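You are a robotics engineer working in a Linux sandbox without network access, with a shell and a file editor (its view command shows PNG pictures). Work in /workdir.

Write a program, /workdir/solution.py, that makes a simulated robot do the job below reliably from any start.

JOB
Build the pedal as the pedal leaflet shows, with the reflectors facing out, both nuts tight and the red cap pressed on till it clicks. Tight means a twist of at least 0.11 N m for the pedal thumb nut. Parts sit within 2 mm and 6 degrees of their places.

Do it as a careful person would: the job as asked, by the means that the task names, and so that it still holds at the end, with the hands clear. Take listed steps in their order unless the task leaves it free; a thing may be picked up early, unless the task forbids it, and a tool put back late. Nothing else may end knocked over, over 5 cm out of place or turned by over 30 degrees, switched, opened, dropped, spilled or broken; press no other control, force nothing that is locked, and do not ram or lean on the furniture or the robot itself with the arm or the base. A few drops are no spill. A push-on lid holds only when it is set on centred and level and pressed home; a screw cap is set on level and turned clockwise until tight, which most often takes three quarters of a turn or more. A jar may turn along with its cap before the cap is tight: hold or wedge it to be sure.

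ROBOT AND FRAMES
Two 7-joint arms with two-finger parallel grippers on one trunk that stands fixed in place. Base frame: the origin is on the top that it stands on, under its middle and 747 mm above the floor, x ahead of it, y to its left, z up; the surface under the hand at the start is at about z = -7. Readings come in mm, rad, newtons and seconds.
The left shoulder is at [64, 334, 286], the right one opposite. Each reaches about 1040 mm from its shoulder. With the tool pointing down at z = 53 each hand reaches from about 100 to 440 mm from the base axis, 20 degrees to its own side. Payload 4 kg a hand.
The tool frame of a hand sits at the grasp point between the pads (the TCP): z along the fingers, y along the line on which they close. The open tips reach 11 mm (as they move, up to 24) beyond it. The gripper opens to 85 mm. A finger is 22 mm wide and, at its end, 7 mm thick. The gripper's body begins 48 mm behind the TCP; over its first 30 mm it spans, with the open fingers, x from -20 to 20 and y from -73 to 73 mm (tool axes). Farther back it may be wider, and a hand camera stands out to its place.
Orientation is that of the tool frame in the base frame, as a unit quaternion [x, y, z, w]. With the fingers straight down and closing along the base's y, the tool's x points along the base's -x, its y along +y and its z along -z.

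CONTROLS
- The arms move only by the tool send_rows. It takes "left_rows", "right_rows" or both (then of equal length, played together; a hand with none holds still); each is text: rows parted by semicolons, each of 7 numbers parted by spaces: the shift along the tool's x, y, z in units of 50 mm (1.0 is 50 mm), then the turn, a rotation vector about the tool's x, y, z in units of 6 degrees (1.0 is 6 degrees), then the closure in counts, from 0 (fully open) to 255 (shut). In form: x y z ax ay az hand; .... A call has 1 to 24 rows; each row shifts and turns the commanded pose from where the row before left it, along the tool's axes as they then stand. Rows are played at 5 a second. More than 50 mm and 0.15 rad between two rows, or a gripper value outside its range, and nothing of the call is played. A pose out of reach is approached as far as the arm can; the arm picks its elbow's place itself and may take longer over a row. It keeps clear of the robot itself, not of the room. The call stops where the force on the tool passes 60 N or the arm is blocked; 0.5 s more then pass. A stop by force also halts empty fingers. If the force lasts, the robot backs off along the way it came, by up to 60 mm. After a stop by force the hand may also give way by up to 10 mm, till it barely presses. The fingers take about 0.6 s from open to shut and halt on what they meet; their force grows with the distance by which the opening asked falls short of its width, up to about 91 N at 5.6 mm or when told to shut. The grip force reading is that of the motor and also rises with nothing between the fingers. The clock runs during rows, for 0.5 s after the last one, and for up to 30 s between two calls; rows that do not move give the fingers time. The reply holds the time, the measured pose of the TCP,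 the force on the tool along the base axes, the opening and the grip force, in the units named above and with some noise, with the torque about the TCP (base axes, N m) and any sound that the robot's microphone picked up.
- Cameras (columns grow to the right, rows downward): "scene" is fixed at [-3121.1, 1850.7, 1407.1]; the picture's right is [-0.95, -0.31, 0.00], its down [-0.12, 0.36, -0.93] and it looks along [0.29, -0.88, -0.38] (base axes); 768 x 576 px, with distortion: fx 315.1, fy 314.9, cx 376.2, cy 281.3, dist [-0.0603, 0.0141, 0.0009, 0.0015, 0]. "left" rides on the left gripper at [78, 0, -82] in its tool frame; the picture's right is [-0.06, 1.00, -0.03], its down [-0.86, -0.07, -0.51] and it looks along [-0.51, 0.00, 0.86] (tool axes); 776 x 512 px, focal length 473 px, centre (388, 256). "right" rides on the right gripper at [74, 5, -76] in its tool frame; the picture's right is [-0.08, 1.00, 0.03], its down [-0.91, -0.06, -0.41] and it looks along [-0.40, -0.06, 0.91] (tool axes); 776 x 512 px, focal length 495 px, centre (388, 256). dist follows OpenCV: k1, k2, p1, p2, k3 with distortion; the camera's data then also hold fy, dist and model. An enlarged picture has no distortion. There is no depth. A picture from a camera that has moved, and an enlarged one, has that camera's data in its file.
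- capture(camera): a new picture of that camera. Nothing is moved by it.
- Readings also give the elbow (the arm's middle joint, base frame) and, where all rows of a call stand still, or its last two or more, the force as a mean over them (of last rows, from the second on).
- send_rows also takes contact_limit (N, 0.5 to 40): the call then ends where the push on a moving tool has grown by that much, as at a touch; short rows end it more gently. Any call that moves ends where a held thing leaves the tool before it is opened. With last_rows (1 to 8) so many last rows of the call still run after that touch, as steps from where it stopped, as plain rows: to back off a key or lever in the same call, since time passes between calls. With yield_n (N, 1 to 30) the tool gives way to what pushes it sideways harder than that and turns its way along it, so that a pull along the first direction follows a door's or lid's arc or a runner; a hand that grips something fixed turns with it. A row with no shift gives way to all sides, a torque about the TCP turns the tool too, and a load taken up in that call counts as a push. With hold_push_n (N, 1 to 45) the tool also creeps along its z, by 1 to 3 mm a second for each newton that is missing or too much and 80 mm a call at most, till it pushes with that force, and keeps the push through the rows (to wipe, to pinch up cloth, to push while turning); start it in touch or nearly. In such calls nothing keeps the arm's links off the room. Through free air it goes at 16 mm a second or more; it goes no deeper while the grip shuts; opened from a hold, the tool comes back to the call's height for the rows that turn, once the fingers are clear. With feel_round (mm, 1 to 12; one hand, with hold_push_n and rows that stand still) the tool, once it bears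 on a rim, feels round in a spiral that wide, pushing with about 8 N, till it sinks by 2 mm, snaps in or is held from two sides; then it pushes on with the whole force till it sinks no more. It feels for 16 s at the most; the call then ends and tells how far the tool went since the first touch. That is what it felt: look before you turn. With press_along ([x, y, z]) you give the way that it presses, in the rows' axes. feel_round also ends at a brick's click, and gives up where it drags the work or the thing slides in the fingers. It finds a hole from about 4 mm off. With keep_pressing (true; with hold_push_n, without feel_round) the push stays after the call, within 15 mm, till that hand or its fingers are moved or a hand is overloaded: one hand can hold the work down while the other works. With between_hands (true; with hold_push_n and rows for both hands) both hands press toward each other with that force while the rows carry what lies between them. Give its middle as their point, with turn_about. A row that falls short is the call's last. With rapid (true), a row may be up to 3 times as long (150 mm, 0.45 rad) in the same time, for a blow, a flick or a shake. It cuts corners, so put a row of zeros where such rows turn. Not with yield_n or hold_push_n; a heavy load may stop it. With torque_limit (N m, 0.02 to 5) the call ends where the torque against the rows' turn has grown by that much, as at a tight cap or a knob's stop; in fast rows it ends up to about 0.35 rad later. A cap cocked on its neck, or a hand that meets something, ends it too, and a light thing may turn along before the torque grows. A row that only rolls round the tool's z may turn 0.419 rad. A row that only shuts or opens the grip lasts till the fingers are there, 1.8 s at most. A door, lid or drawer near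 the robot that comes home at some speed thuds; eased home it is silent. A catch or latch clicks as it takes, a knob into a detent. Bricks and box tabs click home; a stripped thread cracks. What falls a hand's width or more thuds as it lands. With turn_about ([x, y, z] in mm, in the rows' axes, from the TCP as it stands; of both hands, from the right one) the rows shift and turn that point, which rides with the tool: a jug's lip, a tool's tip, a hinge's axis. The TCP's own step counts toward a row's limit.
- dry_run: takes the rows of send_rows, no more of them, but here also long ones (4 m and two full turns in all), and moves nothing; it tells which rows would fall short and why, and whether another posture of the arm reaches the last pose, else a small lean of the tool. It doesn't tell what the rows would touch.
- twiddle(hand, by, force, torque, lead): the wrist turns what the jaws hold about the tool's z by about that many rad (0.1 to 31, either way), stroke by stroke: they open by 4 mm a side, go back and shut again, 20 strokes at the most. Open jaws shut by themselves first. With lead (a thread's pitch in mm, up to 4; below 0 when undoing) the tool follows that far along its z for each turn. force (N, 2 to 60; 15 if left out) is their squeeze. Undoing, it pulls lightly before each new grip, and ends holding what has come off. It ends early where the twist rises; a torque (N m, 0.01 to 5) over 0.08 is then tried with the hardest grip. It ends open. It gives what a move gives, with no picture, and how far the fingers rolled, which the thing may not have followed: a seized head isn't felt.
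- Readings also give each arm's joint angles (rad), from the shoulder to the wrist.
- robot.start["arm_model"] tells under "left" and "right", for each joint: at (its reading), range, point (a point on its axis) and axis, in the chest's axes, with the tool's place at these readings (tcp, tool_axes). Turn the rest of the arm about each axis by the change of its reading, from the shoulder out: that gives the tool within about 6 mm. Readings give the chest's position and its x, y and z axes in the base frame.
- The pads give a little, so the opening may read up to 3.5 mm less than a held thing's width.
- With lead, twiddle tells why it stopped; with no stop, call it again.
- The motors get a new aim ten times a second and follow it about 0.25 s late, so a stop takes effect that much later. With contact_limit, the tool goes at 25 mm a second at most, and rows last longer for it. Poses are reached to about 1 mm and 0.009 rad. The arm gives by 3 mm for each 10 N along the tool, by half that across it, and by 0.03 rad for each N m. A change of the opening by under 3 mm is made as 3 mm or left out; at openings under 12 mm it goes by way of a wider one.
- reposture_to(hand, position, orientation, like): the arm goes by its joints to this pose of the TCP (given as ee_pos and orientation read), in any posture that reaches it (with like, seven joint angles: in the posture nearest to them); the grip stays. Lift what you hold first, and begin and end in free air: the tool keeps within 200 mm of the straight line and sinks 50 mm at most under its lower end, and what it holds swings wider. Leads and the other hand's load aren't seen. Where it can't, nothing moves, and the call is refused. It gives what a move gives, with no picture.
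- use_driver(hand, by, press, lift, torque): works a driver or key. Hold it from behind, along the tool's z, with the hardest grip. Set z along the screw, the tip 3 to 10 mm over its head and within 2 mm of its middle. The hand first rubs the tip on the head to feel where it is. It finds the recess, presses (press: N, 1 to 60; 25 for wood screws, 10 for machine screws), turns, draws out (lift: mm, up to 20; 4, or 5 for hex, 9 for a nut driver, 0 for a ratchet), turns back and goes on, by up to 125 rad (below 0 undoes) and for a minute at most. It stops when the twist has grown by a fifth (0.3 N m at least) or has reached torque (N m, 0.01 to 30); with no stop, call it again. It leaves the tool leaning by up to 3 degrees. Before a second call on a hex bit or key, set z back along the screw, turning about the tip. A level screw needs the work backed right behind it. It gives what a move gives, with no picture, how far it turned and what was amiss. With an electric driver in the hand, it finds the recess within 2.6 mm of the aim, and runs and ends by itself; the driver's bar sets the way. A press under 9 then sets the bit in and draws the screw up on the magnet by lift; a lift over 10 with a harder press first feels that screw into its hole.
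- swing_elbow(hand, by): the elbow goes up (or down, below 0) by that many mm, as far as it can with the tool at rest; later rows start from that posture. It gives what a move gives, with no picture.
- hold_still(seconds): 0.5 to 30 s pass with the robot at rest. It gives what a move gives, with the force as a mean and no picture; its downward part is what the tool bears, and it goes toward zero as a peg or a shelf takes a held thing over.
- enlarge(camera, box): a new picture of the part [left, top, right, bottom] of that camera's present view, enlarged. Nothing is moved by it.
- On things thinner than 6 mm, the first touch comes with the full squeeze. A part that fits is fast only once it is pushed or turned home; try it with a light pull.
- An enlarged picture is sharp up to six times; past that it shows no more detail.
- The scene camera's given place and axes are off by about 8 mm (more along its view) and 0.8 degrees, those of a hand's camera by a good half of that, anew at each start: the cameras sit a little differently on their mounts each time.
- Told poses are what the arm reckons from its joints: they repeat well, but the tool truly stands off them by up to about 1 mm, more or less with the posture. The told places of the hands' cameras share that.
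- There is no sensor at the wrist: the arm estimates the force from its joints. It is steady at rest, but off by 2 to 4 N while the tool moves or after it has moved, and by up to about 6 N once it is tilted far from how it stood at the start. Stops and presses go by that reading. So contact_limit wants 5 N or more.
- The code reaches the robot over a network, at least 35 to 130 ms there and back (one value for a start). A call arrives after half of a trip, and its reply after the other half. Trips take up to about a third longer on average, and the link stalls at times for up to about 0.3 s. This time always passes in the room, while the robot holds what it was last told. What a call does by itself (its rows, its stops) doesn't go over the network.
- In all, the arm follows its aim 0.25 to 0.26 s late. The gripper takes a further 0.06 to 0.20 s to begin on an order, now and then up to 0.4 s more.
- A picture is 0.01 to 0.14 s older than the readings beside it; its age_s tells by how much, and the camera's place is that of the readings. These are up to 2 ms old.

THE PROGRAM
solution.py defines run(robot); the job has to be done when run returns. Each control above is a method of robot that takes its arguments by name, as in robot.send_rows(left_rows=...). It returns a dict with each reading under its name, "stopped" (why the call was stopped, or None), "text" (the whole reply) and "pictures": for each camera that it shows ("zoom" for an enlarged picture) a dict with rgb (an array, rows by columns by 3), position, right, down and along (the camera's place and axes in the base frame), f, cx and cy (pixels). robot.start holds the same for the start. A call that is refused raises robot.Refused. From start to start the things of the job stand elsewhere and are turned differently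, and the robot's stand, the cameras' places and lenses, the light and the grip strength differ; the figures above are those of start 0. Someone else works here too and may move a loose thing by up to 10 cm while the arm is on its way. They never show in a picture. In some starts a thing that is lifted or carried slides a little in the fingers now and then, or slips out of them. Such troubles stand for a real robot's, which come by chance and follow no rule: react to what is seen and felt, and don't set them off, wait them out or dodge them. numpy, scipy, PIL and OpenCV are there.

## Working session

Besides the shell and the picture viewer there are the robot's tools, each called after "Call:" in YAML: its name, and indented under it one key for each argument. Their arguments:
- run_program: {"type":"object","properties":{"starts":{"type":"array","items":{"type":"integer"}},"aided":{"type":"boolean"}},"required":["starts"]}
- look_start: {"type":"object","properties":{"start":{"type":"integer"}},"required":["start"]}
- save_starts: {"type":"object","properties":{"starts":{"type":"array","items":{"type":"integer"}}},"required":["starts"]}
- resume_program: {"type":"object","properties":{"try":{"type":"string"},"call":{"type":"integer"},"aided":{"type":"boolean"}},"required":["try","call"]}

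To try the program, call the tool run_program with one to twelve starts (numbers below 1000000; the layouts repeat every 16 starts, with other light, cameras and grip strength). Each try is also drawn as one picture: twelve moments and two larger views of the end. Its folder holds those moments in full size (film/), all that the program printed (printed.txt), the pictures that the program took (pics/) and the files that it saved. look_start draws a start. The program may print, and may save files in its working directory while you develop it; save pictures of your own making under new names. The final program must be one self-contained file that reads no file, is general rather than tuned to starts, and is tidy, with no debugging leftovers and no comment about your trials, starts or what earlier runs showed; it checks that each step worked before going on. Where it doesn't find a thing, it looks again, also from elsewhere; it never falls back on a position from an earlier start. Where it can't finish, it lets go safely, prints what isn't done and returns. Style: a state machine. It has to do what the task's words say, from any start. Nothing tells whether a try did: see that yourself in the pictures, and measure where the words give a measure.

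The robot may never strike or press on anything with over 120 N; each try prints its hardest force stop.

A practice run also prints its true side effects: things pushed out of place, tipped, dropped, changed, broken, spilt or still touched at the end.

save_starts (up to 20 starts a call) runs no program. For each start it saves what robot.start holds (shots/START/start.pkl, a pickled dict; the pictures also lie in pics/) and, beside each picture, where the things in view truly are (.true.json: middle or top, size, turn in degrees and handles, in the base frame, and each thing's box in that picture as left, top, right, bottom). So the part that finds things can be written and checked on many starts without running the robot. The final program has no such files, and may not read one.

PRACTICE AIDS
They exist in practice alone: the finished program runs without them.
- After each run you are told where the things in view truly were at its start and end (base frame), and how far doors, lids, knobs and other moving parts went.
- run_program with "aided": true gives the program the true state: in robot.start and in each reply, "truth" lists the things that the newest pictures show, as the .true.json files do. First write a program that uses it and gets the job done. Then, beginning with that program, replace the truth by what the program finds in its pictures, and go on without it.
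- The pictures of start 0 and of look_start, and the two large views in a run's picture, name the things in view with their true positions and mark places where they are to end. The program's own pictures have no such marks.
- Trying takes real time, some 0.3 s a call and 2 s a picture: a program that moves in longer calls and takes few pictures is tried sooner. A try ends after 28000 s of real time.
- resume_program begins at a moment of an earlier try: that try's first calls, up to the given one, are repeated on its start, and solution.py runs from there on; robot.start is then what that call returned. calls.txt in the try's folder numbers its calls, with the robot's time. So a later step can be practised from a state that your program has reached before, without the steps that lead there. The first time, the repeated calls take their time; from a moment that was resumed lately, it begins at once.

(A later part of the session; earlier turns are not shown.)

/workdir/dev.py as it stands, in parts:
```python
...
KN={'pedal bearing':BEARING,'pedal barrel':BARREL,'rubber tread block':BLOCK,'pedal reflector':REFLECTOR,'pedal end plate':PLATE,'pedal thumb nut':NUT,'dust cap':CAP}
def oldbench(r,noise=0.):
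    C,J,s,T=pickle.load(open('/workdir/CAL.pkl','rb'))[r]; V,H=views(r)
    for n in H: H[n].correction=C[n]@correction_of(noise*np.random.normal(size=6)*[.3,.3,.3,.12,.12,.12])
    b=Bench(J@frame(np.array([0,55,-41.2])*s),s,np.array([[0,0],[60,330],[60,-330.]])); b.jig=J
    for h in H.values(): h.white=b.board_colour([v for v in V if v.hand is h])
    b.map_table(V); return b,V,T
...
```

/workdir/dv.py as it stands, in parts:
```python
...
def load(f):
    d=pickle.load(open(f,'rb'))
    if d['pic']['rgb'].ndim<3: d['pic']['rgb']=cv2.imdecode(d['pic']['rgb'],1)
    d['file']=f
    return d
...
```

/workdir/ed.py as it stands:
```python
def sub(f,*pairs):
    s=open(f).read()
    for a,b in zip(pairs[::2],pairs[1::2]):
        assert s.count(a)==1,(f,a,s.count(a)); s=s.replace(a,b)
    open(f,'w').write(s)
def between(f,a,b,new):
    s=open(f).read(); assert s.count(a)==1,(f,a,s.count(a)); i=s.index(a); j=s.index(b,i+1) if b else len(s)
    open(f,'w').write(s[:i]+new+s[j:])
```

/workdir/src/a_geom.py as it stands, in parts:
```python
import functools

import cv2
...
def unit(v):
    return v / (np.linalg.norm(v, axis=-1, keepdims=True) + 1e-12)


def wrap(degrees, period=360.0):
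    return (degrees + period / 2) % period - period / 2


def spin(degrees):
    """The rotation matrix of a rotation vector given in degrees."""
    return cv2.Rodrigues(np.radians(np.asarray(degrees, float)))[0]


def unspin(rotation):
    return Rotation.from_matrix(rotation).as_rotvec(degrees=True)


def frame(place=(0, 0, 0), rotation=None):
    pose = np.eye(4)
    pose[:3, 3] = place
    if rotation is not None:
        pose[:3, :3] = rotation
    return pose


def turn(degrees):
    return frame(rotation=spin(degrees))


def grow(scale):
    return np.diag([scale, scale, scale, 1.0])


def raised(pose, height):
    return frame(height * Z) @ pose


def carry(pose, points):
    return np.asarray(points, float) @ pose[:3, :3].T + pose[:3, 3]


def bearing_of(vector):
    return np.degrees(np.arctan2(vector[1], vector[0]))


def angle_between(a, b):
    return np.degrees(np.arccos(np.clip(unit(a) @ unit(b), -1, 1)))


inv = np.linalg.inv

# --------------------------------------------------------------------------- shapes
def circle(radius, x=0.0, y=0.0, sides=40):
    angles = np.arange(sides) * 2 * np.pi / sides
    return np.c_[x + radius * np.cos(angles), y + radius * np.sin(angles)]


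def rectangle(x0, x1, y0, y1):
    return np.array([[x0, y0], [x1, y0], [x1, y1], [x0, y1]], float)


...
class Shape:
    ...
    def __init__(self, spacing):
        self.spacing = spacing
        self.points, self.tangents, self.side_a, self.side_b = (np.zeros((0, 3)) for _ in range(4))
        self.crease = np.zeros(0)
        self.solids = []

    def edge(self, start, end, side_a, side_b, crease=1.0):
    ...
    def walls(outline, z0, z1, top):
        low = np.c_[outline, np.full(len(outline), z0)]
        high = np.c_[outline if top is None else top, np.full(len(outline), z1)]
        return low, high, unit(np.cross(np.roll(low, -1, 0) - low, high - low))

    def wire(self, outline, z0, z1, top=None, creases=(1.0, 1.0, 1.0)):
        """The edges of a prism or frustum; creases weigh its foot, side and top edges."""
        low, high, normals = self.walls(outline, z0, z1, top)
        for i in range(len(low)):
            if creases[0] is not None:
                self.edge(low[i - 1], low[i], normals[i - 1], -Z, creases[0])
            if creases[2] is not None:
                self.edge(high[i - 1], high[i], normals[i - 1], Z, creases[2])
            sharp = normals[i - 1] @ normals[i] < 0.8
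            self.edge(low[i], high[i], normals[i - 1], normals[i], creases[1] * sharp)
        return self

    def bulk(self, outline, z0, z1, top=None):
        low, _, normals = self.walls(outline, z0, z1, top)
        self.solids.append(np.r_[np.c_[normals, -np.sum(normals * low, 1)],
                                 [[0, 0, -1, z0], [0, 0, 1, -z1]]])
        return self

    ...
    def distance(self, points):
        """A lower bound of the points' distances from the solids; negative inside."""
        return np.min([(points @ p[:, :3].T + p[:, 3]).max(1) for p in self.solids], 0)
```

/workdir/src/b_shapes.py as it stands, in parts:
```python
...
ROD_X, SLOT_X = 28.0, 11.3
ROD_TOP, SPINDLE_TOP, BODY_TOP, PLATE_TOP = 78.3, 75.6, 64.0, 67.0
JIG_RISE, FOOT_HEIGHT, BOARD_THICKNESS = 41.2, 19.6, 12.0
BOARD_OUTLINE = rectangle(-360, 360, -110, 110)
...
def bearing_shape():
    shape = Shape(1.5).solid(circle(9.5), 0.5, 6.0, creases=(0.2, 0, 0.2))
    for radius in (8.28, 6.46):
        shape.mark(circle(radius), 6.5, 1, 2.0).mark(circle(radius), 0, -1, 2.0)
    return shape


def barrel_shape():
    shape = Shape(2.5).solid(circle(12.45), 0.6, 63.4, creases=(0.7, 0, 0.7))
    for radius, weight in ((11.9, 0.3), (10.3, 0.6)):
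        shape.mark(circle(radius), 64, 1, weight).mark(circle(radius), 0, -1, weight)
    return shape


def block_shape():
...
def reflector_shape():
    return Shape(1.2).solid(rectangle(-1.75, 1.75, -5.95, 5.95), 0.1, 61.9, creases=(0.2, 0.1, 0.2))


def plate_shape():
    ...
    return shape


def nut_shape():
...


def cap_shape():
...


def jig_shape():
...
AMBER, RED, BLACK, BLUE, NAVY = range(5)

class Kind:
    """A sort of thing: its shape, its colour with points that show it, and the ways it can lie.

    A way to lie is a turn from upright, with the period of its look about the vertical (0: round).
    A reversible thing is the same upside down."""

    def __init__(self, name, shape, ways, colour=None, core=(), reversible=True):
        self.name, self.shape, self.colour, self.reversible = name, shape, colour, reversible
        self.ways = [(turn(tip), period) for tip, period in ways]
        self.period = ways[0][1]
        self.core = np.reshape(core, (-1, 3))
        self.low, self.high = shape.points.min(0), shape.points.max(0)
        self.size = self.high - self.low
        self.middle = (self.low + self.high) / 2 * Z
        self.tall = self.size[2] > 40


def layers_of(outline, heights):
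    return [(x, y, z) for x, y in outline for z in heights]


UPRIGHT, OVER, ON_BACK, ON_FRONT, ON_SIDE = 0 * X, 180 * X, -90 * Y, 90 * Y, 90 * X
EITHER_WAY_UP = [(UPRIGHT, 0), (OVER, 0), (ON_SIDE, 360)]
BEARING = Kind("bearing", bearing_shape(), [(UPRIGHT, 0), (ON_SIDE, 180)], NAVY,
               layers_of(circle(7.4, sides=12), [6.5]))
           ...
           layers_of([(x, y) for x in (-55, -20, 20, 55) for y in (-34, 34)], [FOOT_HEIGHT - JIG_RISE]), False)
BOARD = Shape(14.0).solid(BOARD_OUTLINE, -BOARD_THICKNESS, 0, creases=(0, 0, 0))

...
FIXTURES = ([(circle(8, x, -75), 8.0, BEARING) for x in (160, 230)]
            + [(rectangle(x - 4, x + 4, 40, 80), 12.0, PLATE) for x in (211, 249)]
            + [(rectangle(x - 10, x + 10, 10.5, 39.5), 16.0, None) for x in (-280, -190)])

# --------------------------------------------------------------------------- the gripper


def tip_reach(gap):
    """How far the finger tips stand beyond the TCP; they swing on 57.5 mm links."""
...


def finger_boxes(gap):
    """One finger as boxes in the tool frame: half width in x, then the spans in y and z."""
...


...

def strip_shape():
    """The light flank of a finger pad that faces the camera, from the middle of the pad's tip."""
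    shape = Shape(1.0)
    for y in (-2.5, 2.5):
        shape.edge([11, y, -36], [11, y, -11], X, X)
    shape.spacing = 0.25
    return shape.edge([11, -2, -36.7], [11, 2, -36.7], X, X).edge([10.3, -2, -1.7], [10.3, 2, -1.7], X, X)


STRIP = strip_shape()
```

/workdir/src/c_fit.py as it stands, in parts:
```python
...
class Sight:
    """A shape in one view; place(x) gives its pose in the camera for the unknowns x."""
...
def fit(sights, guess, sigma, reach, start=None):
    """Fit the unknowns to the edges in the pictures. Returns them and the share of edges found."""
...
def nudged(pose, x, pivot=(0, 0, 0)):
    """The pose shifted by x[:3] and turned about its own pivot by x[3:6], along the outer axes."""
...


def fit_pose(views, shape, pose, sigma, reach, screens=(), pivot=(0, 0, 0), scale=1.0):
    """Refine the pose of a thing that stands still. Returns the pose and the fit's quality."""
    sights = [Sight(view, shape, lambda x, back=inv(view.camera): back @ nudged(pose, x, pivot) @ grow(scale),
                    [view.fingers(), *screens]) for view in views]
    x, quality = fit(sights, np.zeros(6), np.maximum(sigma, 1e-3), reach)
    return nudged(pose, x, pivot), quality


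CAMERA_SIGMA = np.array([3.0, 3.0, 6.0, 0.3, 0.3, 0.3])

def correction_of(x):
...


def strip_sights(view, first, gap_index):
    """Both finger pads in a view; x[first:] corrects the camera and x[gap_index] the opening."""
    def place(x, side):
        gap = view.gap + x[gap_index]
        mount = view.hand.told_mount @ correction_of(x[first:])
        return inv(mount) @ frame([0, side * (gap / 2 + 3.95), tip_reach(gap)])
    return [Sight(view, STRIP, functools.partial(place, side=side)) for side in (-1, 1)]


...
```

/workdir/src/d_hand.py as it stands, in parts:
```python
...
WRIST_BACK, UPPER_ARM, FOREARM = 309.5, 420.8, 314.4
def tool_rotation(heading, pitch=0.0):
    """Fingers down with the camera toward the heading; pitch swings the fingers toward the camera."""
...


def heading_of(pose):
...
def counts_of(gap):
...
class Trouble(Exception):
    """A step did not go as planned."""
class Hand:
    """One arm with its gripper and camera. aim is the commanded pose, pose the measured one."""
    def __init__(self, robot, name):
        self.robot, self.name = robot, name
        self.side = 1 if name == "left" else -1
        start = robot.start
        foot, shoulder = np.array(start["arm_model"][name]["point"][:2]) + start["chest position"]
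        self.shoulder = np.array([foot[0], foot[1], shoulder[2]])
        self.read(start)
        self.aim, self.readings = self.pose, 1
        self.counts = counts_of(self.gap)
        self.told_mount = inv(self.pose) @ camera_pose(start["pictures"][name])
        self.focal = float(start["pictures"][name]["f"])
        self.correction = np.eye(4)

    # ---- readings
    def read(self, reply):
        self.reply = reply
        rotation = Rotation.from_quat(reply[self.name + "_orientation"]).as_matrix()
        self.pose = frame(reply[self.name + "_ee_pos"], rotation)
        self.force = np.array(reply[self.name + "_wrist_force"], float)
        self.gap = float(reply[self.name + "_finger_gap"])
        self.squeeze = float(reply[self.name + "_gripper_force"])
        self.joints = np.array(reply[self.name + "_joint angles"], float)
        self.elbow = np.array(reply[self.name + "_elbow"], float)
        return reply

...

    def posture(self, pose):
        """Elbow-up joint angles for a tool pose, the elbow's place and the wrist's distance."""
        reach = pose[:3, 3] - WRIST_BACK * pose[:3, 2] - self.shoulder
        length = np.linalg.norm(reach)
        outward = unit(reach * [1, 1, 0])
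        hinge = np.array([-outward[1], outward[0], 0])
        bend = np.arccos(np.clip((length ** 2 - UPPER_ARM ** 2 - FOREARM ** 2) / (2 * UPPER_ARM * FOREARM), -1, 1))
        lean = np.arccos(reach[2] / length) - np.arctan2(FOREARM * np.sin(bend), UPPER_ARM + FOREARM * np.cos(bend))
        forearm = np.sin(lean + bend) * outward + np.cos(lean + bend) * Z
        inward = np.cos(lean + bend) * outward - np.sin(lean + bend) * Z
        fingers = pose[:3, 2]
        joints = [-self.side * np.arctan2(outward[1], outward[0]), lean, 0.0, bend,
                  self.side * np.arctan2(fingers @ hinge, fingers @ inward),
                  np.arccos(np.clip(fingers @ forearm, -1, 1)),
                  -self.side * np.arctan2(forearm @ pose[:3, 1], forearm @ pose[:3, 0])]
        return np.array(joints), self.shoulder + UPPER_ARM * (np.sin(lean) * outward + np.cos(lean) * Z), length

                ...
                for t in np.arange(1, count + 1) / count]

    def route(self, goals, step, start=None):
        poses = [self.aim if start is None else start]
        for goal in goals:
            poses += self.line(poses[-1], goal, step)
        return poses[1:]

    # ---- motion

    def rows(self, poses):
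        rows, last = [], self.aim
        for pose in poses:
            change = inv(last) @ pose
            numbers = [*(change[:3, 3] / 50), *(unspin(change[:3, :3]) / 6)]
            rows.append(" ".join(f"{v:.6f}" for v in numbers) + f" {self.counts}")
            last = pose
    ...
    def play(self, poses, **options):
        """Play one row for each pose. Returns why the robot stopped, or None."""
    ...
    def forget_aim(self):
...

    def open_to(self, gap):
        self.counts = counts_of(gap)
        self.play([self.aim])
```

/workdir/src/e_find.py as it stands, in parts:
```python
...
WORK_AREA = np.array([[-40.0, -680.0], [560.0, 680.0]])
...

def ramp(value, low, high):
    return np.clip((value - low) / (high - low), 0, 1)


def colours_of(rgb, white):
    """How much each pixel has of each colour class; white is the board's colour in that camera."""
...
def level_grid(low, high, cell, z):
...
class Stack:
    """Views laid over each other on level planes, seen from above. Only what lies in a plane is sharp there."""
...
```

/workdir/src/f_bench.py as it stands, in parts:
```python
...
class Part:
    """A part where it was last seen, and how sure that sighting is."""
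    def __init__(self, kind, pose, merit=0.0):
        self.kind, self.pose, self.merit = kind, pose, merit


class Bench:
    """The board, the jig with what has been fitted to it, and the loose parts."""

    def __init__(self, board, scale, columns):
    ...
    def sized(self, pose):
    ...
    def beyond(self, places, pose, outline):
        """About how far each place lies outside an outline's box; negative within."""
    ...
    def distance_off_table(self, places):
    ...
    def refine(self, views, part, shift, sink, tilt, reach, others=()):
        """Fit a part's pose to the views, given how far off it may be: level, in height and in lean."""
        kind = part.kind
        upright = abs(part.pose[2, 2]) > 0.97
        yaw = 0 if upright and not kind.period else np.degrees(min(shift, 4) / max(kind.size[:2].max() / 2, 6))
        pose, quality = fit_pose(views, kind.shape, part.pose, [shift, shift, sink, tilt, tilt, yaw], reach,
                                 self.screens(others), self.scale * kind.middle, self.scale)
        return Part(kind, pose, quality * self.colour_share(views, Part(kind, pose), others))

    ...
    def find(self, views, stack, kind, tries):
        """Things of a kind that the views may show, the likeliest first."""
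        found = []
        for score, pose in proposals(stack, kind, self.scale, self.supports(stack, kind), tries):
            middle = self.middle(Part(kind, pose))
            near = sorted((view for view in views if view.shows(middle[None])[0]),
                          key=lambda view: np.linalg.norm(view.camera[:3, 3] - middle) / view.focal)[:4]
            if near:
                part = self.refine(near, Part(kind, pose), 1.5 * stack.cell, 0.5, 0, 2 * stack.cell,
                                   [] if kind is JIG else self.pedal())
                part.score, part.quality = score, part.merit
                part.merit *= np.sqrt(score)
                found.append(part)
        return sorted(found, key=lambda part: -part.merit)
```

```bash
cd /workdir && python3 - <<'EOF'
from ed import *
# ---- kit
f='src/b_shapes.py'
between(f,'class Kind:','def layers_of','''class Kind:
    """A sort of thing: its shape, the ways it can lie, and its colour with points that show it.

    A way to lie is a turn from upright, with the period of its look about the vertical (0: round).
    It is held at the height hold, with the finger tips bite beyond. A reversible thing is the same
    upside down."""

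    def __init__(self, name, shape, ways, hold=0.0, bite=0.0, colour=None, core=(), reversible=True):
        self.name, self.shape, self.hold, self.bite = name, shape, hold, bite
        self.colour, self.core, self.reversible = colour, np.reshape(core, (-1, 3)), reversible
        self.ways = [(turn(tip), period) for tip, period in ways]
        self.period = ways[0][1]
        self.low, self.high = shape.points.min(0), shape.points.max(0)
        self.size = self.high - self.low
        self.centre = (self.low + self.high) / 2
        self.middle = self.centre * Z
        self.tall = self.size[2] > 40


''')
between(f,'BEARING = Kind','BOARD = Shape','''BEARING = Kind("bearing", bearing_shape(), [(UPRIGHT, 0), (ON_SIDE, 180)], hold=3.25, bite=3.0,
               colour=NAVY, core=layers_of(circle(7.4, sides=12), [6.5]))
BARREL = Kind("barrel", barrel_shape(), [(UPRIGHT, 0), (ON_SIDE, 180)], hold=54, bite=10)
BLOCK = Kind("tread block", block_shape(), [(UPRIGHT, 360), (ON_BACK, 180), (ON_FRONT, 180), (ON_SIDE, 360)],
             hold=54, bite=10, colour=BLACK, core=layers_of(rectangle(-8, 12, -7.5, 7.5), [4, 22, 42, 60, 62]))
REFLECTOR = Kind("reflector", reflector_shape(), [(UPRIGHT, 180), (ON_BACK, 180), (ON_SIDE, 180)],
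                 hold=54, bite=8, colour=AMBER, core=layers_of([(0, -4), (0, 4)], [4, 14, 24, 34, 43, 52, 59]))
PLATE = Kind("end plate", plate_shape(), [(UPRIGHT, 180)], hold=1.5, bite=3.5)
NUT = Kind("thumb nut", nut_shape(), EITHER_WAY_UP, hold=8.5, bite=5,
           colour=AMBER, core=layers_of(circle(6.3, sides=10), [10]), reversible=False)
CAP = Kind("red cap", cap_shape(), EITHER_WAY_UP, hold=7, bite=4.5,
           colour=RED, core=layers_of(circle(6.3, sides=10), [7]), reversible=False)
JIG = Kind("jig", jig_shape(), [(UPRIGHT, 180)], colour=BLUE, reversible=False,
           core=layers_of([(x, y) for x in (-55, -20, 20, 55) for y in (-34, 34)], [FOOT_HEIGHT - JIG_RISE]))
''')
sub(f,'''# --------------------------------------------------------------------------- the gripper
''','''
class Step:
    """One part to fit. x and z give its seat in the jig's frame. Its underside meets the jig at the
    height entry and slides freely down to rest. Fingers that press it stand straddle apart."""

    def __init__(self, title, kind, x, z, entry, straddle, rest=None):
        self.title, self.kind, self.x, self.z, self.straddle = title, kind, x, z, straddle
        self.entry, self.rest = entry, z if rest is None else rest


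LEAFLET = [
    Step("lower bearing", BEARING, 0, 0, SPINDLE_TOP, 13),
    Step("barrel", BARREL, 0, 0, SPINDLE_TOP, 15),
    Step("upper bearing", BEARING, 0, 57.4, SPINDLE_TOP, 13),
    Step("first tread block", BLOCK, ROD_X, 0, ROD_TOP, 12),
    Step("second tread block", BLOCK, -ROD_X, 0, ROD_TOP, 12),
    Step("first reflector", REFLECTOR, ROD_X + SLOT_X, 0, BODY_TOP, 0),
    Step("second reflector", REFLECTOR, -ROD_X - SLOT_X, 0, BODY_TOP, 0),
    Step("end plate", PLATE, 0, BODY_TOP, ROD_TOP, 14),
    Step("first thumb nut", NUT, ROD_X, PLATE_TOP, ROD_TOP, 26, rest=71.5),
    Step("second thumb nut", NUT, -ROD_X, PLATE_TOP, ROD_TOP, 26, rest=71.5),
    Step("red cap", CAP, 0, PLATE_TOP, SPINDLE_TOP, 0, rest=72.0),
]

# --------------------------------------------------------------------------- the gripper
''','''def strip_shape():''','''def box_points(low, high, spacing):
    """Points all over the faces of a box."""
    axes = [np.linspace(a, b, 1 + int(np.ceil((b - a) / spacing))) for a, b in zip(low, high)]
    points = np.stack(np.meshgrid(*axes), -1).reshape(-1, 3)
    return points[np.any((points == low) | (points == high), 1)]


@functools.lru_cache(maxsize=None)
def finger_points(gaps):
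    """Points on both fingers at each of these openings."""
    one = np.concatenate([box_points((-half, y0, z0), (half, y1, z1), 4.0)
                          for gap in gaps for half, y0, y1, z0, z1 in finger_boxes(gap)[:3]])
    return np.r_[one, one * [1, -1, 1]]


@functools.lru_cache(maxsize=None)
def body_points(gap):
    """Points on the knuckles, the palm, the camera and the wrist."""
    knuckle = np.concatenate([box_points((-half, y0, z0), (half, y1, z1), 12.0)
                              for half, y0, y1, z0, z1 in finger_boxes(gap)[3:]])
    wrist = layers_of(circle(45, sides=20), np.arange(-78, -350, -15)) + layers_of(circle(32, sides=14), [-78])
    return np.r_[knuckle, knuckle * [1, -1, 1], box_points((-20, -40, -50), (20, 40, -48), 12.0),
                 box_points((50, -46, -115), (102, 46, -70), 14.0), wrist]


def strip_shape():''')
# ---- fitting
f='src/c_fit.py'
between(f,'def fit_pose','CAMERA_SIGMA =','''def fit_pose(views, shape, pose, sigma, reach, screens=(), pivot=(0, 0, 0), scale=1.0, axes=np.eye(4)):
    """Refine a thing's pose; sigma counts along the given axes. Returns the pose and the fit's quality."""
    local = inv(axes) @ pose

    def place(x, back):
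        return back @ nudged(local, x, pivot) @ grow(scale)

    sights = [Sight(view, shape, functools.partial(place, back=inv(view.camera) @ axes), [view.fingers(), *screens])
              for view in views]
    x, quality = fit(sights, np.zeros(6), np.maximum(sigma, 1e-3), reach)
    return axes @ nudged(local, x, pivot), quality


''')
between(f,'def strip_sights',None,'''def finger_sights(views):
    """Both finger pads in each view. The unknowns correct the camera, then each view's opening."""
    def place(x, index, side):
        gap = views[index].gap + x[6 + index]
        mount = views[index].hand.told_mount @ correction_of(x)
        return inv(mount) @ frame([0, side * (gap / 2 + 3.95), tip_reach(gap)])

    sights = [Sight(view, STRIP, functools.partial(place, index=index, side=side))
              for index, view in enumerate(views) for side in (-1, 1)]
    return sights, np.r_[CAMERA_SIGMA, [0.25] * len(views)]


def fit_camera_to_fingers(views):
    """Where a hand's camera truly sits, from pictures of its own fingers at several openings."""
    sights, sigma = finger_sights(views)
    starts = [np.r_[0, down, along, np.zeros(len(sigma) - 3)] for down in (0, -4, 4) for along in (0, -6, 6, -13, 13)]
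    x, _ = max((fit(sights, 0 * sigma, sigma, 8, start) for start in starts), key=lambda result: result[1])
    return correction_of(x)


def fit_camera_to_bench(finger_views, views, board, jig, scale):
    """Fit a hand's camera, the board, the jig and the kit's scale together. Returns them and the quality."""
    sights, sigma = finger_sights(finger_views)
    first = len(sigma)
    sigma = np.r_[sigma, [2, 2, 2, 1e-3, 1e-3, 0.3], [2, 2, 2, 1e-3, 1e-3, 1], 0.005]

    def place(x, view, pose, at):
        return inv(view.told @ correction_of(x)) @ nudged(pose, x[at:]) @ grow(x[-1])

    for view in views:
        sights += [Sight(view, BOARD, functools.partial(place, view=view, pose=board, at=first),
                         [view.fingers(), (JIG.shape, jig @ grow(scale))]),
                   Sight(view, JIG.shape, functools.partial(place, view=view, pose=jig, at=first + 6),
                         [view.fingers()])]
    guess = np.r_[np.zeros(len(sigma) - 1), scale]
    known = views[0].hand.correction
    x = np.r_[known[:3, 3], unspin(known[:3, :3]), guess[6:]]
    for reach in (2.5, 0, 0):
        x, quality = fit(sights, guess, sigma, reach, x)
    return correction_of(x), nudged(board, x[first:]), nudged(jig, x[first + 6:]), x[-1], quality
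''')
# ---- hand
f='src/d_hand.py'
sub(f,'''        self.correction = np.eye(4)
''','''        self.correction, self.white = np.eye(4), np.full(3, 130.0)
        self.parking = frame([140, self.side * 640, 330], tool_rotation(self.side * 75))
''','''        self.elbow = np.array(reply[self.name + "_elbow"], float)
''','')
between(f,'    def posture(self, pose)','    # ---- motion','''    def wrist(self, pose):
        """Where the wrist is from the shoulder."""
        return pose[:3, 3] - WRIST_BACK * pose[:3, 2] - self.shoulder

    def posture(self, pose):
        """The joint angles for a tool pose, with the elbow up."""
        reach = self.wrist(pose)
        length, outward = np.linalg.norm(reach), unit(reach * [1, 1, 0])
        hinge = np.array([-outward[1], outward[0], 0])
        bend = np.arccos(np.clip((length ** 2 - UPPER_ARM ** 2 - FOREARM ** 2) / (2 * UPPER_ARM * FOREARM), -1, 1))
        lean = np.arccos(reach[2] / length) - np.arctan2(FOREARM * np.sin(bend), UPPER_ARM + FOREARM * np.cos(bend))
        forearm = np.sin(lean + bend) * outward + np.cos(lean + bend) * Z
        inward = np.cos(lean + bend) * outward - np.sin(lean + bend) * Z
        fingers = pose[:3, 2]
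        return np.array([-self.side * np.arctan2(outward[1], outward[0]), lean, 0.0, bend,
                         self.side * np.arctan2(fingers @ hinge, fingers @ inward),
                         np.arccos(np.clip(fingers @ forearm, -1, 1)),
                         -self.side * np.arctan2(forearm @ pose[:3, 1], forearm @ pose[:3, 0])])

    def strain(self, pose):
        """A cost that grows toward the ends of the arm's range, and is infinite beyond them."""
        length = np.linalg.norm(self.wrist(pose))
        swivel, _, _, _, twist, bend, roll = np.abs(np.degrees(self.posture(pose)))
        if not 252 < length < 718 or swivel > 150 or twist > 120 or not 8 < bend < 112 or roll > 162:
            return np.inf
        return (8 * ramp(length, 280, 252) + 10 * ramp(length, 640, 718) + 8 * ramp(twist, 60, 120)
                + 8 * ramp(bend, 30, 8) + 8 * ramp(bend, 95, 112) + 10 * ramp(roll, 110, 162) + roll / 60)

    def wound_heading(self, pose, roll=0.0):
        """The tool's heading, counted so that the wrist's last joint is nearest to that angle."""
        middle = bearing_of(self.wrist(pose)) - self.side * np.degrees(roll)
        return middle + wrap(heading_of(pose) - middle)

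    def route(self, goals, step):
        """Poses from the aim through the goals, one for each row. The wrist never winds through its stop."""
        poses, start, heading = [], self.aim, self.wound_heading(self.aim, self.joints[6])
        for goal in goals:
            sweep = wrap(heading_of(goal) - heading)
            if abs(sweep) > 10:
                sweep = self.wound_heading(goal) - heading
            lean = tool_rotation(heading).T @ start[:3, :3]
            swing = unspin(lean.T @ tool_rotation(heading + sweep).T @ goal[:3, :3])
            shift = goal[:3, 3] - start[:3, 3]
            count = np.ceil(max(np.linalg.norm(shift) / step, (np.linalg.norm(swing) + abs(sweep)) / 8, 1e-6))
            poses += [frame(start[:3, 3] + t * shift, tool_rotation(heading + t * sweep) @ lean @ spin(t * swing))
                      for t in np.arange(1, count + 1) / count]
            start, heading = goal, heading + sweep
        return poses

''')
between(f,'    def open_to',None,'''    def try_out(self, goals):
        """Ask the robot whether it could follow this way."""
        poses = self.route(goals, 200.0)
        keep = np.unique(np.linspace(0, len(poses) - 1, 24).round().astype(int))
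        if "every row is in reach" not in self.robot.dry_run(**self.rows([poses[i] for i in keep]))["text"]:
            raise Trouble(f"the {self.name} arm can't follow the planned way")

    def approach(self, goal, step, limit):
        """Move till the goal or a touch. Returns whether something was touched."""
        before = self.force
        stopped = self.play(self.route([goal], step), contact_limit=limit)
        return bool(stopped) or np.linalg.norm(self.force - before) > limit

    def push_down(self, force, seconds, **options):
        """Press straight down where the tool stands."""
        down = [float(v) for v in -self.aim[2, :3]]
        return self.play([self.aim] * round(5 * seconds), hold_push_n=force, press_along=down, **options)

    def open_to(self, gap):
        if self.counts != counts_of(gap):
            self.counts = counts_of(gap)
            self.play([self.aim])

    def grips(self, width):
        return self.squeeze > 8 and width - 3.3 < self.gap < width + 2.5

    def twiddle(self, **options):
        reply = self.read(self.robot.twiddle(hand=self.name, **options))
        self.counts = counts_of(self.gap)
        self.forget_aim()
        return reply

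    def is_twisted(self):
        return abs(self.joints[0]) > 2.5 or abs(self.joints[2]) > 2.0 or abs(self.joints[4]) > 2.0

    def untwist(self):
        """Go by the joints to the plain elbow-up posture at the parking place."""
        self.read(self.robot.reposture_to(
            hand=self.name, position=self.parking[:3, 3].tolist(), like=self.posture(self.parking).tolist(),
            orientation=Rotation.from_matrix(self.parking[:3, :3]).as_quat().tolist()))
        self.forget_aim()
''')
sub('src/e_find.py','''def ramp(value, low, high):
    return np.clip((value - low) / (high - low), 0, 1)


''','')
sub('src/a_geom.py','''def spin(degrees):''','''def ramp(value, low, high):
    return np.clip((value - low) / (high - low), 0, 1)


def spin(degrees):''','''inv = np.linalg.inv
''','''def swing_onto(start, goal):
    """The least rotation that lays one direction on another."""
    return spin(unit(np.cross(start, goal)) * angle_between(start, goal))


def halfway(a, b):
    return frame((a[:3, 3] + b[:3, 3]) / 2, a[:3, :3] @ spin(unspin(a[:3, :3].T @ b[:3, :3]) / 2))


inv = np.linalg.inv
''','import functools\n','import enum\nimport functools\nimport itertools\n')
f='src/f_bench.py'
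sub(f,'''                part.score, part.quality = score, part.merit
                part.merit *= np.sqrt(score)
                found.append(part)
        return sorted(found, key=lambda part: -part.merit)
''','''                found.append(Part(kind, part.pose, part.merit * np.sqrt(min(score, 1))))
        return sorted(found, key=lambda part: -part.merit)

    def find_jig(self, views):
        """Look for the jig all over the bench; its x is kept toward where it pointed before."""
        found = self.find(views, Stack(views, WORK_AREA, 3.0, self.table_z), JIG, 2)
        if not found or found[0].merit < 0.3:
            raise Trouble("the jig is not to be seen")
        before = self.board if self.jig is None else self.jig
        self.jig = found[0].pose @ turn(180 * Z * (found[0].pose[:3, 0] @ before[:3, 0] < 0))

    def overlap(self, a, b):
        return any(one.kind.shape.distance(carry(inv(self.sized(one.pose)), [self.middle(other)]))[0] < 5
                   for one, other in ((a, b), (b, a)))

    def take_stock(self, views, wanted, mistaken):
        """List the loose parts anew. Sightings like those that proved mistaken count less."""
        stack = Stack(views, WORK_AREA, 1.5, self.table_z)
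        sightings = [part for kind in dict.fromkeys(wanted) for part in self.find(views, stack, kind, 8)]
        for part in sightings:
            part.merit *= 0.6 ** sum(other.kind is part.kind and self.overlap(part, other) for other in mistaken)
        self.loose, wanted = [], list(wanted)
        for part in sorted(sightings, key=lambda part: -part.merit):
            if part.merit > 0.12 and part.kind in wanted and not any(self.overlap(part, p) for p in self.loose):
                self.loose.append(part)
                wanted.remove(part.kind)

    def study(self, views, part):
        """The best reading of close views of a part's surroundings. It may lean on something there."""
        place, pedal = self.middle(part)[:2], self.pedal()
        stack = Stack(views, np.array([place - 75, place + 75]), 1.0, self.table_z)
        guesses = self.find(views, stack, part.kind, 6)[:3]
        level = [self.refine(views, guess, 1, 0.7, 0, 1, pedal) for guess in guesses + [part]]
        best = max(level, key=lambda one: one.merit)
        if best.merit > 0.62:
            return best
        lean = 12 if part.kind.size.max() > 40 else 30
        starts = [Part(part.kind, nudged(one.pose, np.r_[0, 0, 2, tip], self.scale * part.kind.middle))
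                  for one in level for tip in (0 * X, lean * X, -lean * X, lean * Y, -lean * Y)]
        leaning = max((self.refine(views, start, 3, 4, lean / 2, 5, pedal) for start in starts),
                      key=lambda one: one.merit)
        leaning = self.refine(views, leaning, 1, 1, lean / 6, 2, pedal)
        return leaning if leaning.merit > best.merit + 0.06 else best

    def confirm(self, view, part):
        """A part's pose in a close view from above, trying also the turns that look much the same from afar."""
        kind, poses = part.kind, [part.pose]
        about = frame(self.scale * kind.centre)
        if kind.period == 360 or not kind.reversible:
            poses.append(part.pose @ about @ turn(180 * (Z if kind.period else X)) @ inv(about))
        return max((self.refine([view], Part(kind, pose), 2, 0.3, 0, 3.5, self.pedal()) for pose in poses),
                   key=lambda one: one.merit)
''','''        self.kind, self.pose, self.merit = kind, pose, merit
''','''        self.kind, self.pose, self.merit = kind, pose, merit

    @property
    def upright(self):
        return self.pose[2, 2] > 0.97 or self.kind.reversible and self.pose[2, 2] < -0.97
''','''        upright = abs(part.pose[2, 2]) > 0.97
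        yaw = 0 if upright and not kind.period else''','''        is_round = abs(part.pose[2, 2]) > 0.97 and not kind.period
        yaw = 0 if is_round else''')
EOF
cat > src/g_plan.py <<'EOF'


# --------------------------------------------------------------------------- planning


class Terrain:
    """Height maps of what stands on the bench, 1 mm to the cell, with the things widened by several margins."""

    CORNER, SIZE = np.array([-340.0, -980.0]), (1200, 1960)

    def __init__(self, bench, parts):
        board, scale = bench.sized(bench.board), bench.scale
        prisms = [carry(board, layers_of(outline, [height])) for outline, height, _ in [(BOARD_OUTLINE, 0, None), *FIXTURES]]
        prisms += [np.array(layers_of(circle(50, *column), [900])) for column in bench.columns]
        prisms += [carry(bench.sized(part.pose), corners) for part in parts for corners in part.kind.shape.corners]
        places = level_grid(self.CORNER + 2, self.CORNER + self.SIZE, 5.0, 0.0)
        leaflets = np.minimum(1.5 * bench.distance_off_table(places), 280) * (places[..., 0] > 360)
        ground = cv2.resize(np.float32(bench.table_z + leaflets), self.SIZE)
        self.maps = {margin: ground.copy() for margin in (1, 4, 7, 18)}
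        for prism in sorted(prisms, key=lambda corners: corners[:, 2].max()):
            outline = cv2.convexHull(np.int32(np.rint(8 * (prism[:, :2] - self.CORNER))))
            for margin, heights in self.maps.items():
                cv2.fillConvexPoly(heights, outline, prism[:, 2].max(), shift=3)
                cv2.polylines(heights, [outline], True, prism[:, 2].max(), 2 * margin - 1, shift=3)
        self.travel_z = bench.jig[2, 3] + scale * ROD_TOP + 18

    def over(self, points, margin):
        cells = np.clip(np.rint(points[:, :2] - self.CORNER).astype(int), 0, np.array(self.SIZE) - 1)
        return np.min(points[:, 2] - self.maps[margin][cells[:, 1], cells[:, 0]])

    def headroom(self, pose, *gaps, roomy=False):
        """How far the hand could sink from a pose before it touches, or before it comes near if roomy."""
        gaps = tuple(int(round(gap)) for gap in gaps)
        fingers, body = carry(pose, finger_points(gaps)), carry(pose, body_points(max(gaps)))
        if roomy:
            return min(self.over(fingers, 4), self.over(body, 18) - 12)
        return min(self.over(fingers, 1), self.over(body, 7) - 2)

    def aloft(self, pose, load=()):
        """The pose raised or lowered so that the hand, with these points that it holds, just clears the jig."""
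        points = np.r_[finger_points((20,)), body_points(40), np.reshape(load, (-1, 3))]
        return raised(pose, self.travel_z - carry(pose, points)[:, 2].min())

    def way(self, hand, start, goal, load=()):
        """Poses to pass from start to goal, both aloft: straight, or else upright over the middle of the bench."""
        passed = hand.route([start, goal], 40.0)[len(hand.route([start], 40.0)):-1]
        if all(np.isfinite(hand.strain(pose)) and self.headroom(pose, 60, roomy=True) > 0 for pose in passed):
            return [goal]
        stops = [frame([np.clip(x, 240, 330), y, z], tool_rotation(heading_of(pose)))
                 for pose in (start, goal) for x, y, z in [pose[:3, 3]]]
        return [max(stop, self.aloft(stop, load), key=lambda pose: pose[2, 3]) for stop in stops] + [goal]


class Grasp:
    """A way for one hand to take a part. Its goal is the pose where the part is put down, or None for its seat."""

    def __init__(self, hand, pose, width, opening, cost):
        self.hand, self.pose, self.width, self.opening, self.cost = hand, pose, width, opening, cost
        self.to_seat = True


def pinches(part, scale):
    """Where a part can be pinched: the point, the closing direction, the width, points of contact, a cost."""
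    kind, rotation = part.kind, part.pose[:3, :3]
    up = rotation.T @ Z
    if kind.period:
        directions = [(Y, 0), (-Y, 0), (X, 5), (-X, 5)]
    elif abs(up[2]) > 0.97:
        directions = [(spin(angle * Z) @ X, 0) for angle in range(0, 360, 15)]
    else:
        directions = [(spin(roll * Z) @ unit(np.cross(up, Z)), abs(wrap(roll, 180)))
                      for roll in (0, 180, 20, -20, 160, 200)]
    for direction, cost in directions + [(Z, 20), (-Z, 20)]:
        by_ends = abs(direction[2]) > 0.5
        flat = by_ends or kind.period
        width = scale * (abs(direction @ kind.size) if flat else kind.size[0])
        if abs(direction @ up) > 0.6 or width > 70:
            continue
        heights = [kind.hold, kind.size[2] - kind.hold] if kind.tall else [kind.hold]
        spread = box_points((-4, -4, -4), (4, 4, 4), 2.0) * (1 - np.abs(direction) if flat else Z)
        for height in [kind.middle[2]] if by_ends else heights:
            point = kind.centre * np.abs(direction) * X + height * Z
            if (point - kind.middle) @ up > -12:
                contact = carry(part.pose, scale * np.clip(point + spread, kind.low, kind.high))
                yield carry(part.pose, scale * point), rotation @ direction, width, contact, cost


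def grasps_of(part, scale, hands, terrain):
    """All the grasps of a part that the arms reach and that touch nothing else."""
    for point, closing, width, contact, cost in pinches(part, scale):
        fingers = unit(closing * closing[2] - Z)
        upright = np.c_[np.cross(closing, fingers), closing, fingers]
        for pitch in (0, 10, -10, 20, -20, 30, -30, -38, 45, 52, 60):
            rotation = upright @ spin(pitch * Y)
            centred = frame(point + (part.kind.bite - tip_reach(width)) * rotation[:, 2], rotation)
            able = [hand for hand in hands if np.isfinite(hand.strain(centred))]
            options = []
            for aside, spare in itertools.product((0, 4, -4), (12, 6)) if able else ():
                pose, opening = centred @ frame(aside * X), max(width + spare, 13)
                pose = raised(pose, max(0, 0.2 - terrain.headroom(pose, width, opening)))
                x, _, z = carry(inv(pose), contact).T
                purchase = np.minimum(11 - np.abs(x), tip_reach(width) - z).max()
                if purchase > 1.8:
                    cramped = terrain.headroom(pose, opening, roomy=True) < -1
                    extra = 0.5 * abs(aside) + 12 - spare + 8 * cramped + 10 * ramp(purchase, 5, 2)
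                    options.append((extra, pose, opening))
                    if extra == 0:
                        break
            if options:
                extra, pose, opening = min(options, key=lambda option: option[0])
                for hand in able:
                    yield Grasp(hand, pose, width, opening, cost + extra + 0.25 * abs(pitch) + hand.strain(pose))


def tool_for(held, middle, up, heading, place):
    """The tool pose that brings a held part's middle to a place, with a direction of the tool frame upward."""
    rotation = tool_rotation(heading) @ swing_onto(up, -Z)
    return frame(place - rotation @ carry(held, middle), rotation)


def standing_end(kind, held):
    """The direction, in the tool frame, that points up when the held part stands as it is fitted."""
    return -held[:3, 2] if kind.reversible and held[2, 2] > 0 else held[:3, 2]


def seating(grasp, kind, held, seat, scale, terrain):
    """The cost and the tool pose with which a held part would be home in its seat; None if there is none."""
    up, middle = standing_end(kind, held), scale * kind.middle
    lean = angle_between(up, -Z)
    if lean > 33 or abs(up[1]) > 0.2 or kind.period and abs(held[1, 1]) < 0.9:
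        return None
    options = []
    for heading in bearing_of(seat[:3, 0]) + np.array([0, 180]):
        pose = tool_for(held, middle, up, heading, carry(seat, middle))
        twist = wrap(bearing_of((pose @ held)[:3, 0]) - bearing_of(seat[:3, 0]), kind.period) if kind.period else 0
        pose = tool_for(held, middle, up, heading - twist, carry(seat, middle))
        short = max(0, -terrain.headroom(pose, grasp.width, grasp.width + 8))
        cost = 0.4 * lean + max(grasp.hand.strain(raised(pose, rise)) for rise in (short, 100))
        if abs(twist) < 30 and short < 40 and np.isfinite(cost):
            options.append((cost, pose))
    return min(options, key=lambda option: option[0], default=None)


def free_spots(bench, others):
    """Clear places on the board, within reach of both hands, where a part can be put down; the best first."""
    board = bench.sized(bench.board)
    spots = carry(board, level_grid([-300.0, -50.0], [301, 71], 20, 0).reshape(-1, 3))
    things = np.concatenate([bench.points(part)[::5] for part in others]
                            + [carry(board, layers_of(outline, [0])) for outline, _, _ in FIXTURES])
    room = np.linalg.norm(spots[:, None, :2] - things[:, :2], axis=2).min(1)
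    merit = np.minimum(room, 70) - 0.15 * np.linalg.norm(spots[:, :2] - [290, 0], axis=1)
    for _ in range(3):
        best = spots[merit.argmax()]
        merit[np.linalg.norm(spots - best, axis=1) < 90] = -np.inf
        yield best


def setting_down(grasp, kind, held, scale, terrain, spots):
    """The cost and the tool pose with which to put a held part down, upright if that can be; or None."""
    points, middle = carry(held @ grow(scale), kind.shape.points), scale * kind.middle
    if kind.period:
        sides = [held[:3, 0], held[:3, 1]] if kind is BLOCK else [held[:3, 0]] if kind is REFLECTOR else []
    else:
        sides = [unit(np.cross(held[:3, 2], X if abs(held[1, 2]) > 0.7 else Y))]
    ways = [(standing_end(kind, held), 0)] + [(sign * side, 100) for side in sides for sign in (1, -1)]
    options = []
    for (up, penalty), (rank, spot) in itertools.product(ways, enumerate(spots)):
        lean = angle_between(up, -Z)
        for heading in range(0, 360, 30) if lean < 65 and abs(up[1]) < 0.4 else ():
            pose = tool_for(held, middle, up, heading, spot)
            pose = raised(pose, spot[2] - carry(pose, points)[:, 2].min())
            cost = penalty + 4 * rank + 0.25 * lean + grasp.hand.strain(pose) + grasp.hand.strain(raised(pose, 140))
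            if np.isfinite(cost):
                drop = max(0, -terrain.headroom(pose, grasp.width, grasp.width + 10))
                if drop < 4:
                    cramped = terrain.headroom(pose, grasp.width + 10, roomy=True) < -drop - 1
                    options.append((cost + 3 * drop + 8 * cramped, raised(pose, drop)))
    return min(options, key=lambda option: option[0], default=None)


def plan_grasp(part, seat, bench, hands, failed):
    """The best grasp from which a part can go to its seat, or else to a place where it is easier to take."""
    others = bench.pedal() + [other for other in bench.loose if other is not part]
    terrain = Terrain(bench, others)
    grasps = list(grasps_of(part, bench.scale, hands, terrain))
    for grasp in grasps:
        grasp.cost += sum(40 * ramp(np.linalg.norm(unspin(old.pose[:3, :3].T @ grasp.pose[:3, :3])), 45, 0)
                          for old in failed if old.hand is grasp.hand)
    grasps.sort(key=lambda grasp: grasp.cost)
    spots, best, least = list(free_spots(bench, others)), None, np.inf
    for to_seat, detour in ((True, 0), (False, 60)):
        for grasp in itertools.takewhile(lambda grasp: grasp.cost + detour < least, grasps):
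            held = inv(grasp.pose) @ part.pose
            onward = (seating(grasp, part.kind, held, seat, bench.scale, terrain) if to_seat
                      else setting_down(grasp, part.kind, held, bench.scale, terrain, spots))
            if onward and grasp.cost + detour + onward[0] < least:
                best, least = grasp, grasp.cost + detour + onward[0]
                best.to_seat, best.goal = to_seat, onward[1]
    if best is None:
        raise Trouble(f"there is no room to take the {part.kind.name}")
    return best
EOF
python3 - <<'EOF'
from ed import *
sub('src/a_geom.py','''        self.solids = []
''','''        self.solids, self.corners = [], []
''','''        low, _, normals = self.walls(outline, z0, z1, top)
''','''        low, high, normals = self.walls(outline, z0, z1, top)
        self.corners.append(np.r_[low, high])
''')
sub('src/g_plan.py','''Its goal is the pose where the part is put down, or None for its seat."""''','''The goal is the tool's pose at the seat, or where the part is put down."""''','''        self.to_seat = True
''','''        self.to_seat, self.goal = True, None
''')
EOF
cat > t2.py <<'EOF'
exec(open('dev.py').read())
class R: start=pickle.load(open('shots/3/start.pkl','rb'))
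hands=[Hand(R,'left'),Hand(R,'right')]; print([h.shoulder for h in hands])
def truthparts(b,T):
    out=[]
    for t in T:
        k=KN.get(t['name'])
        if k: Rm=spin(t['yaw']*Z)@spin(t['tilt']*(X if t['tilt'] else Y)); out.append(Part(k,frame(t['centre']-Rm@k.centre*b.scale,Rm),1))
    return out
for r in pickle.load(open('CAL.pkl','rb')):
    b,V,T=oldbench(r); 
    try: b.loose=[Part(KN[n],p,m) for n,p,m in pickle.load(open(f'v/loose_{r}.pkl','rb'))]
    except FileNotFoundError:
        b.take_stock(V,[s.kind for s in LEAFLET],[]); pickle.dump([({v:k for k,v in KN.items()}[p.kind],p.pose,p.merit) for p in b.loose],open(f'v/loose_{r}.pkl','wb'))
    out=[]; t0=time.time()
    for st in LEAFLET:
        p=[p for p in b.loose if p.kind is st.kind][0]; seat=frame(b.scale*np.array([st.x,0,st.z]),spin(180*Z*(st.x<0)))
        try:
            g=plan_grasp(p,b.jig@seat,b,hands,[]); out.append('%s:%s%d/%d c%.0f%s'%(st.kind.name[-4:],g.hand.name[0].upper(),heading_of(g.pose),round(np.degrees(np.arcsin(g.pose[2,0]))),g.cost,'' if g.to_seat else ' STAGE(%d/%d)'%(heading_of(g.goal),round(np.degrees(np.arcsin(g.goal[2,0]))))))
        except Trouble as e: out.append('FAIL '+st.title+str(b.middle(p).round()))
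        b.loose.remove(p); b.fitted.append(Part(st.kind,seat))
    print(r[9:],'%.1fs'%(time.time()-t0),' '.join(out))
EOF
time python3 t2.py
```

```text
[array([ 59.9, 329.9, 285.9]), array([  59.9, -330.1,  285.9])]
1 1.4s ring:L-75/0 c0 rrel:R94/54 c58 ring:L-74/0 c0 lock:R81/0 c0 lock:R2/0 c1 ctor:R87/0 c0 ctor:R94/0 c1 late:L-81/0 c7  nut:L-89/0 c2  nut:L-59/0 c0  cap:L0/-10 c11
2 1.4s ring:L-74/0 c0 rrel:L-75/0 c0 ring:L-59/0 c0 lock:R-10/-10 c4 lock:L-100/-30 c13 ctor:L88/0 c7 ctor:R82/0 c3 late:L-94/0 c4  nut:L-59/0 c0  nut:L-59/0 c3  cap:L-74/0 c7
3 1.5s ring:L-30/0 c1 rrel:L-75/0 c4 ring:L-74/0 c0 lock:L-177/0 c3 lock:R-139/0 c12 ctor:R99/0 c1 ctor:R84/0 c1 late:L-68/0 c2  nut:L-14/0 c1  nut:R0/0 c12  cap:L-74/0 c4
4 1.2s ring:L-74/0 c0 rrel:R-15/0 c2 ring:L-29/0 c1 lock:L-70/0 c8 lock:R-175/0 c2 ctor:R79/0 c0 ctor:R81/0 c0 late:L-92/10 c5  nut:L-74/0 c0  nut:R-32/54 c61  cap:R-14/-10 c4
5 1.4s ring:L-74/0 c0 rrel:L-74/0 c1 ring:L-75/0 c0 lock:R-154/0 c6 lock:R57/0 c0 ctor:R81/0 c0 ctor:R79/0 c0 late:L-89/0 c4  nut:R134/-10 c16  nut:L-14/0 c3  cap:L14/-10 c4
6 1.5s ring:L-75/0 c0 rrel:L-60/0 c12 ring:L-74/0 c0 lock:R133/0 c1 lock:L15/0 c1 ctor:R73/0 c0 ctor:L-94/0 c3 late:L-103/10 c4  nut:L179/0 c8  nut:L-179/0 c4  cap:R-90/0 c13
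7 1.5s ring:R75/0 c3 rrel:R60/0 c2 ring:R74/0 c0 lock:L40/-20 c7 lock:L44/-10 c11 ctor:L64/0 c5 ctor:L92/-10 c3 late:R95/0 c9  nut:R15/-20 c19  nut:R60/0 c4  cap:R59/0 c1
8 1.3s ring:L-75/0 c0 rrel:L0/0 c21 ring:L-135/0 c1 lock:L77/0 c4 lock:L-41/0 c0 ctor:R82/0 c0 ctor:R82/0 c0 late:L-107/0 c9  nut:L-75/10 c7  nut:L-74/0 c0  cap:L-74/0 c0
9 1.4s ring:L-75/0 c0 rrel:L-75/0 c2 ring:L0/0 c1 lock:R69/0 c0 lock:L-28/0 c0 ctor:R101/0 c1 ctor:R77/0 c0 late:L-86/0 c4  nut:L-74/0 c0  nut:R14/0 c6  cap:R0/0 c6
10 1.3s ring:L-74/0 c0 rrel:R0/-10 c3 ring:L-74/0 c0 lock:R-69/0 c8 lock:R117/0 c1 ctor:R88/0 c8 ctor:R87/0 c0 late:L-85/0 c1  nut:L-60/0 c1  nut:R29/0 c0  cap:L-59/0 c0
11 1.4s ring:L-74/0 c0 rrel:L-59/0 c0 ring:L-74/0 c0 lock:R66/0 c0 lock:R9/-10 c16 ctor:L77/-10 c6 ctor:R108/0 c1 late:L-89/-10 c5  nut:L0/0 c2  nut:R149/0 c14  cap:L0/0 c1
12 1.3s ring:L0/0 c3 rrel:L-90/10 c11 ring:L-74/0 c0 lock:R11/-10 c8 STAGE(59/-10) lock:R91/0 c0 ctor:R76/0 c0 ctor:R91/0 c0 late:L-89/0 c3  nut:R0/-10 c4  nut:L-164/-20 c17  cap:L-74/0 c0
13 1.4s ring:L-75/0 c0 rrel:L-75/10 c9 ring:L-75/0 c0 lock:R1/0 c1 lock:L-154/0 c6 STAGE(-59/0) ctor:R78/0 c0 ctor:R92/0 c0 late:L-103/0 c8  nut:L-89/0 c0  nut:L-44/0 c2  cap:R-89/0 c11
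14 1.4s ring:L-75/0 c0 rrel:L15/-20 c6 ring:L-74/0 c0 lock:L95/0 c4 lock:L88/0 c3 ctor:L85/0 c5 ctor:R86/0 c0 late:L-106/-10 c7  nut:L-60/0 c0  nut:L-75/0 c2  cap:L-59/0 c0
15 1.3s ring:L-120/0 c10 rrel:R-30/-10 c3 ring:L-15/0 c11 lock:L65/0 c18 lock:L-88/0 c1 ctor:L-72/0 c0 ctor:L-95/0 c1 late:R-64/-10 c10  nut:R0/-10 c19  nut:L179/0 c2  cap:R-30/-10 c3
16 1.4s ring:L-74/0 c0 rrel:R-15/0 c3 ring:L-75/0 c6 lock:R141/0 c1 lock:L-64/0 c0 ctor:R93/0 c1 ctor:R103/0 c1 late:R84/0 c8  nut:R0/0 c4  nut:L1/-10 c4 STAGE(-59/-10)  cap:L-75/0 c0
17 1.3s ring:L-75/0 c0 rrel:R95/54 c57 ring:L-74/0 c0 lock:R-178/0 c2 lock:R82/0 c0 ctor:R86/0 c0 ctor:R94/0 c1 late:L-81/0 c4  nut:L-59/0 c0  nut:L-89/0 c2  cap:L0/0 c15
32 1.3s ring:L-74/0 c0 rrel:R-14/0 c4 ring:L-74/0 c5 lock:R141/0 c1 lock:L-64/0 c0 ctor:R104/0 c1 ctor:R94/0 c1 late:R84/0 c8  nut:R0/0 c4  nut:L0/-10 c14  cap:L-75/0 c0
33 1.3s ring:L-75/0 c0 rrel:R93/54 c57 ring:L-74/0 c0 lock:R80/0 c0 lock:R1/0 c1 ctor:R86/0 c0 ctor:R91/0 c0 late:L-81/0 c5  nut:L-90/0 c2  nut:L-59/0 c0  cap:L0/-10 c11
real	4m1.768s
user	6m3.350s
sys	0m6.803s
```

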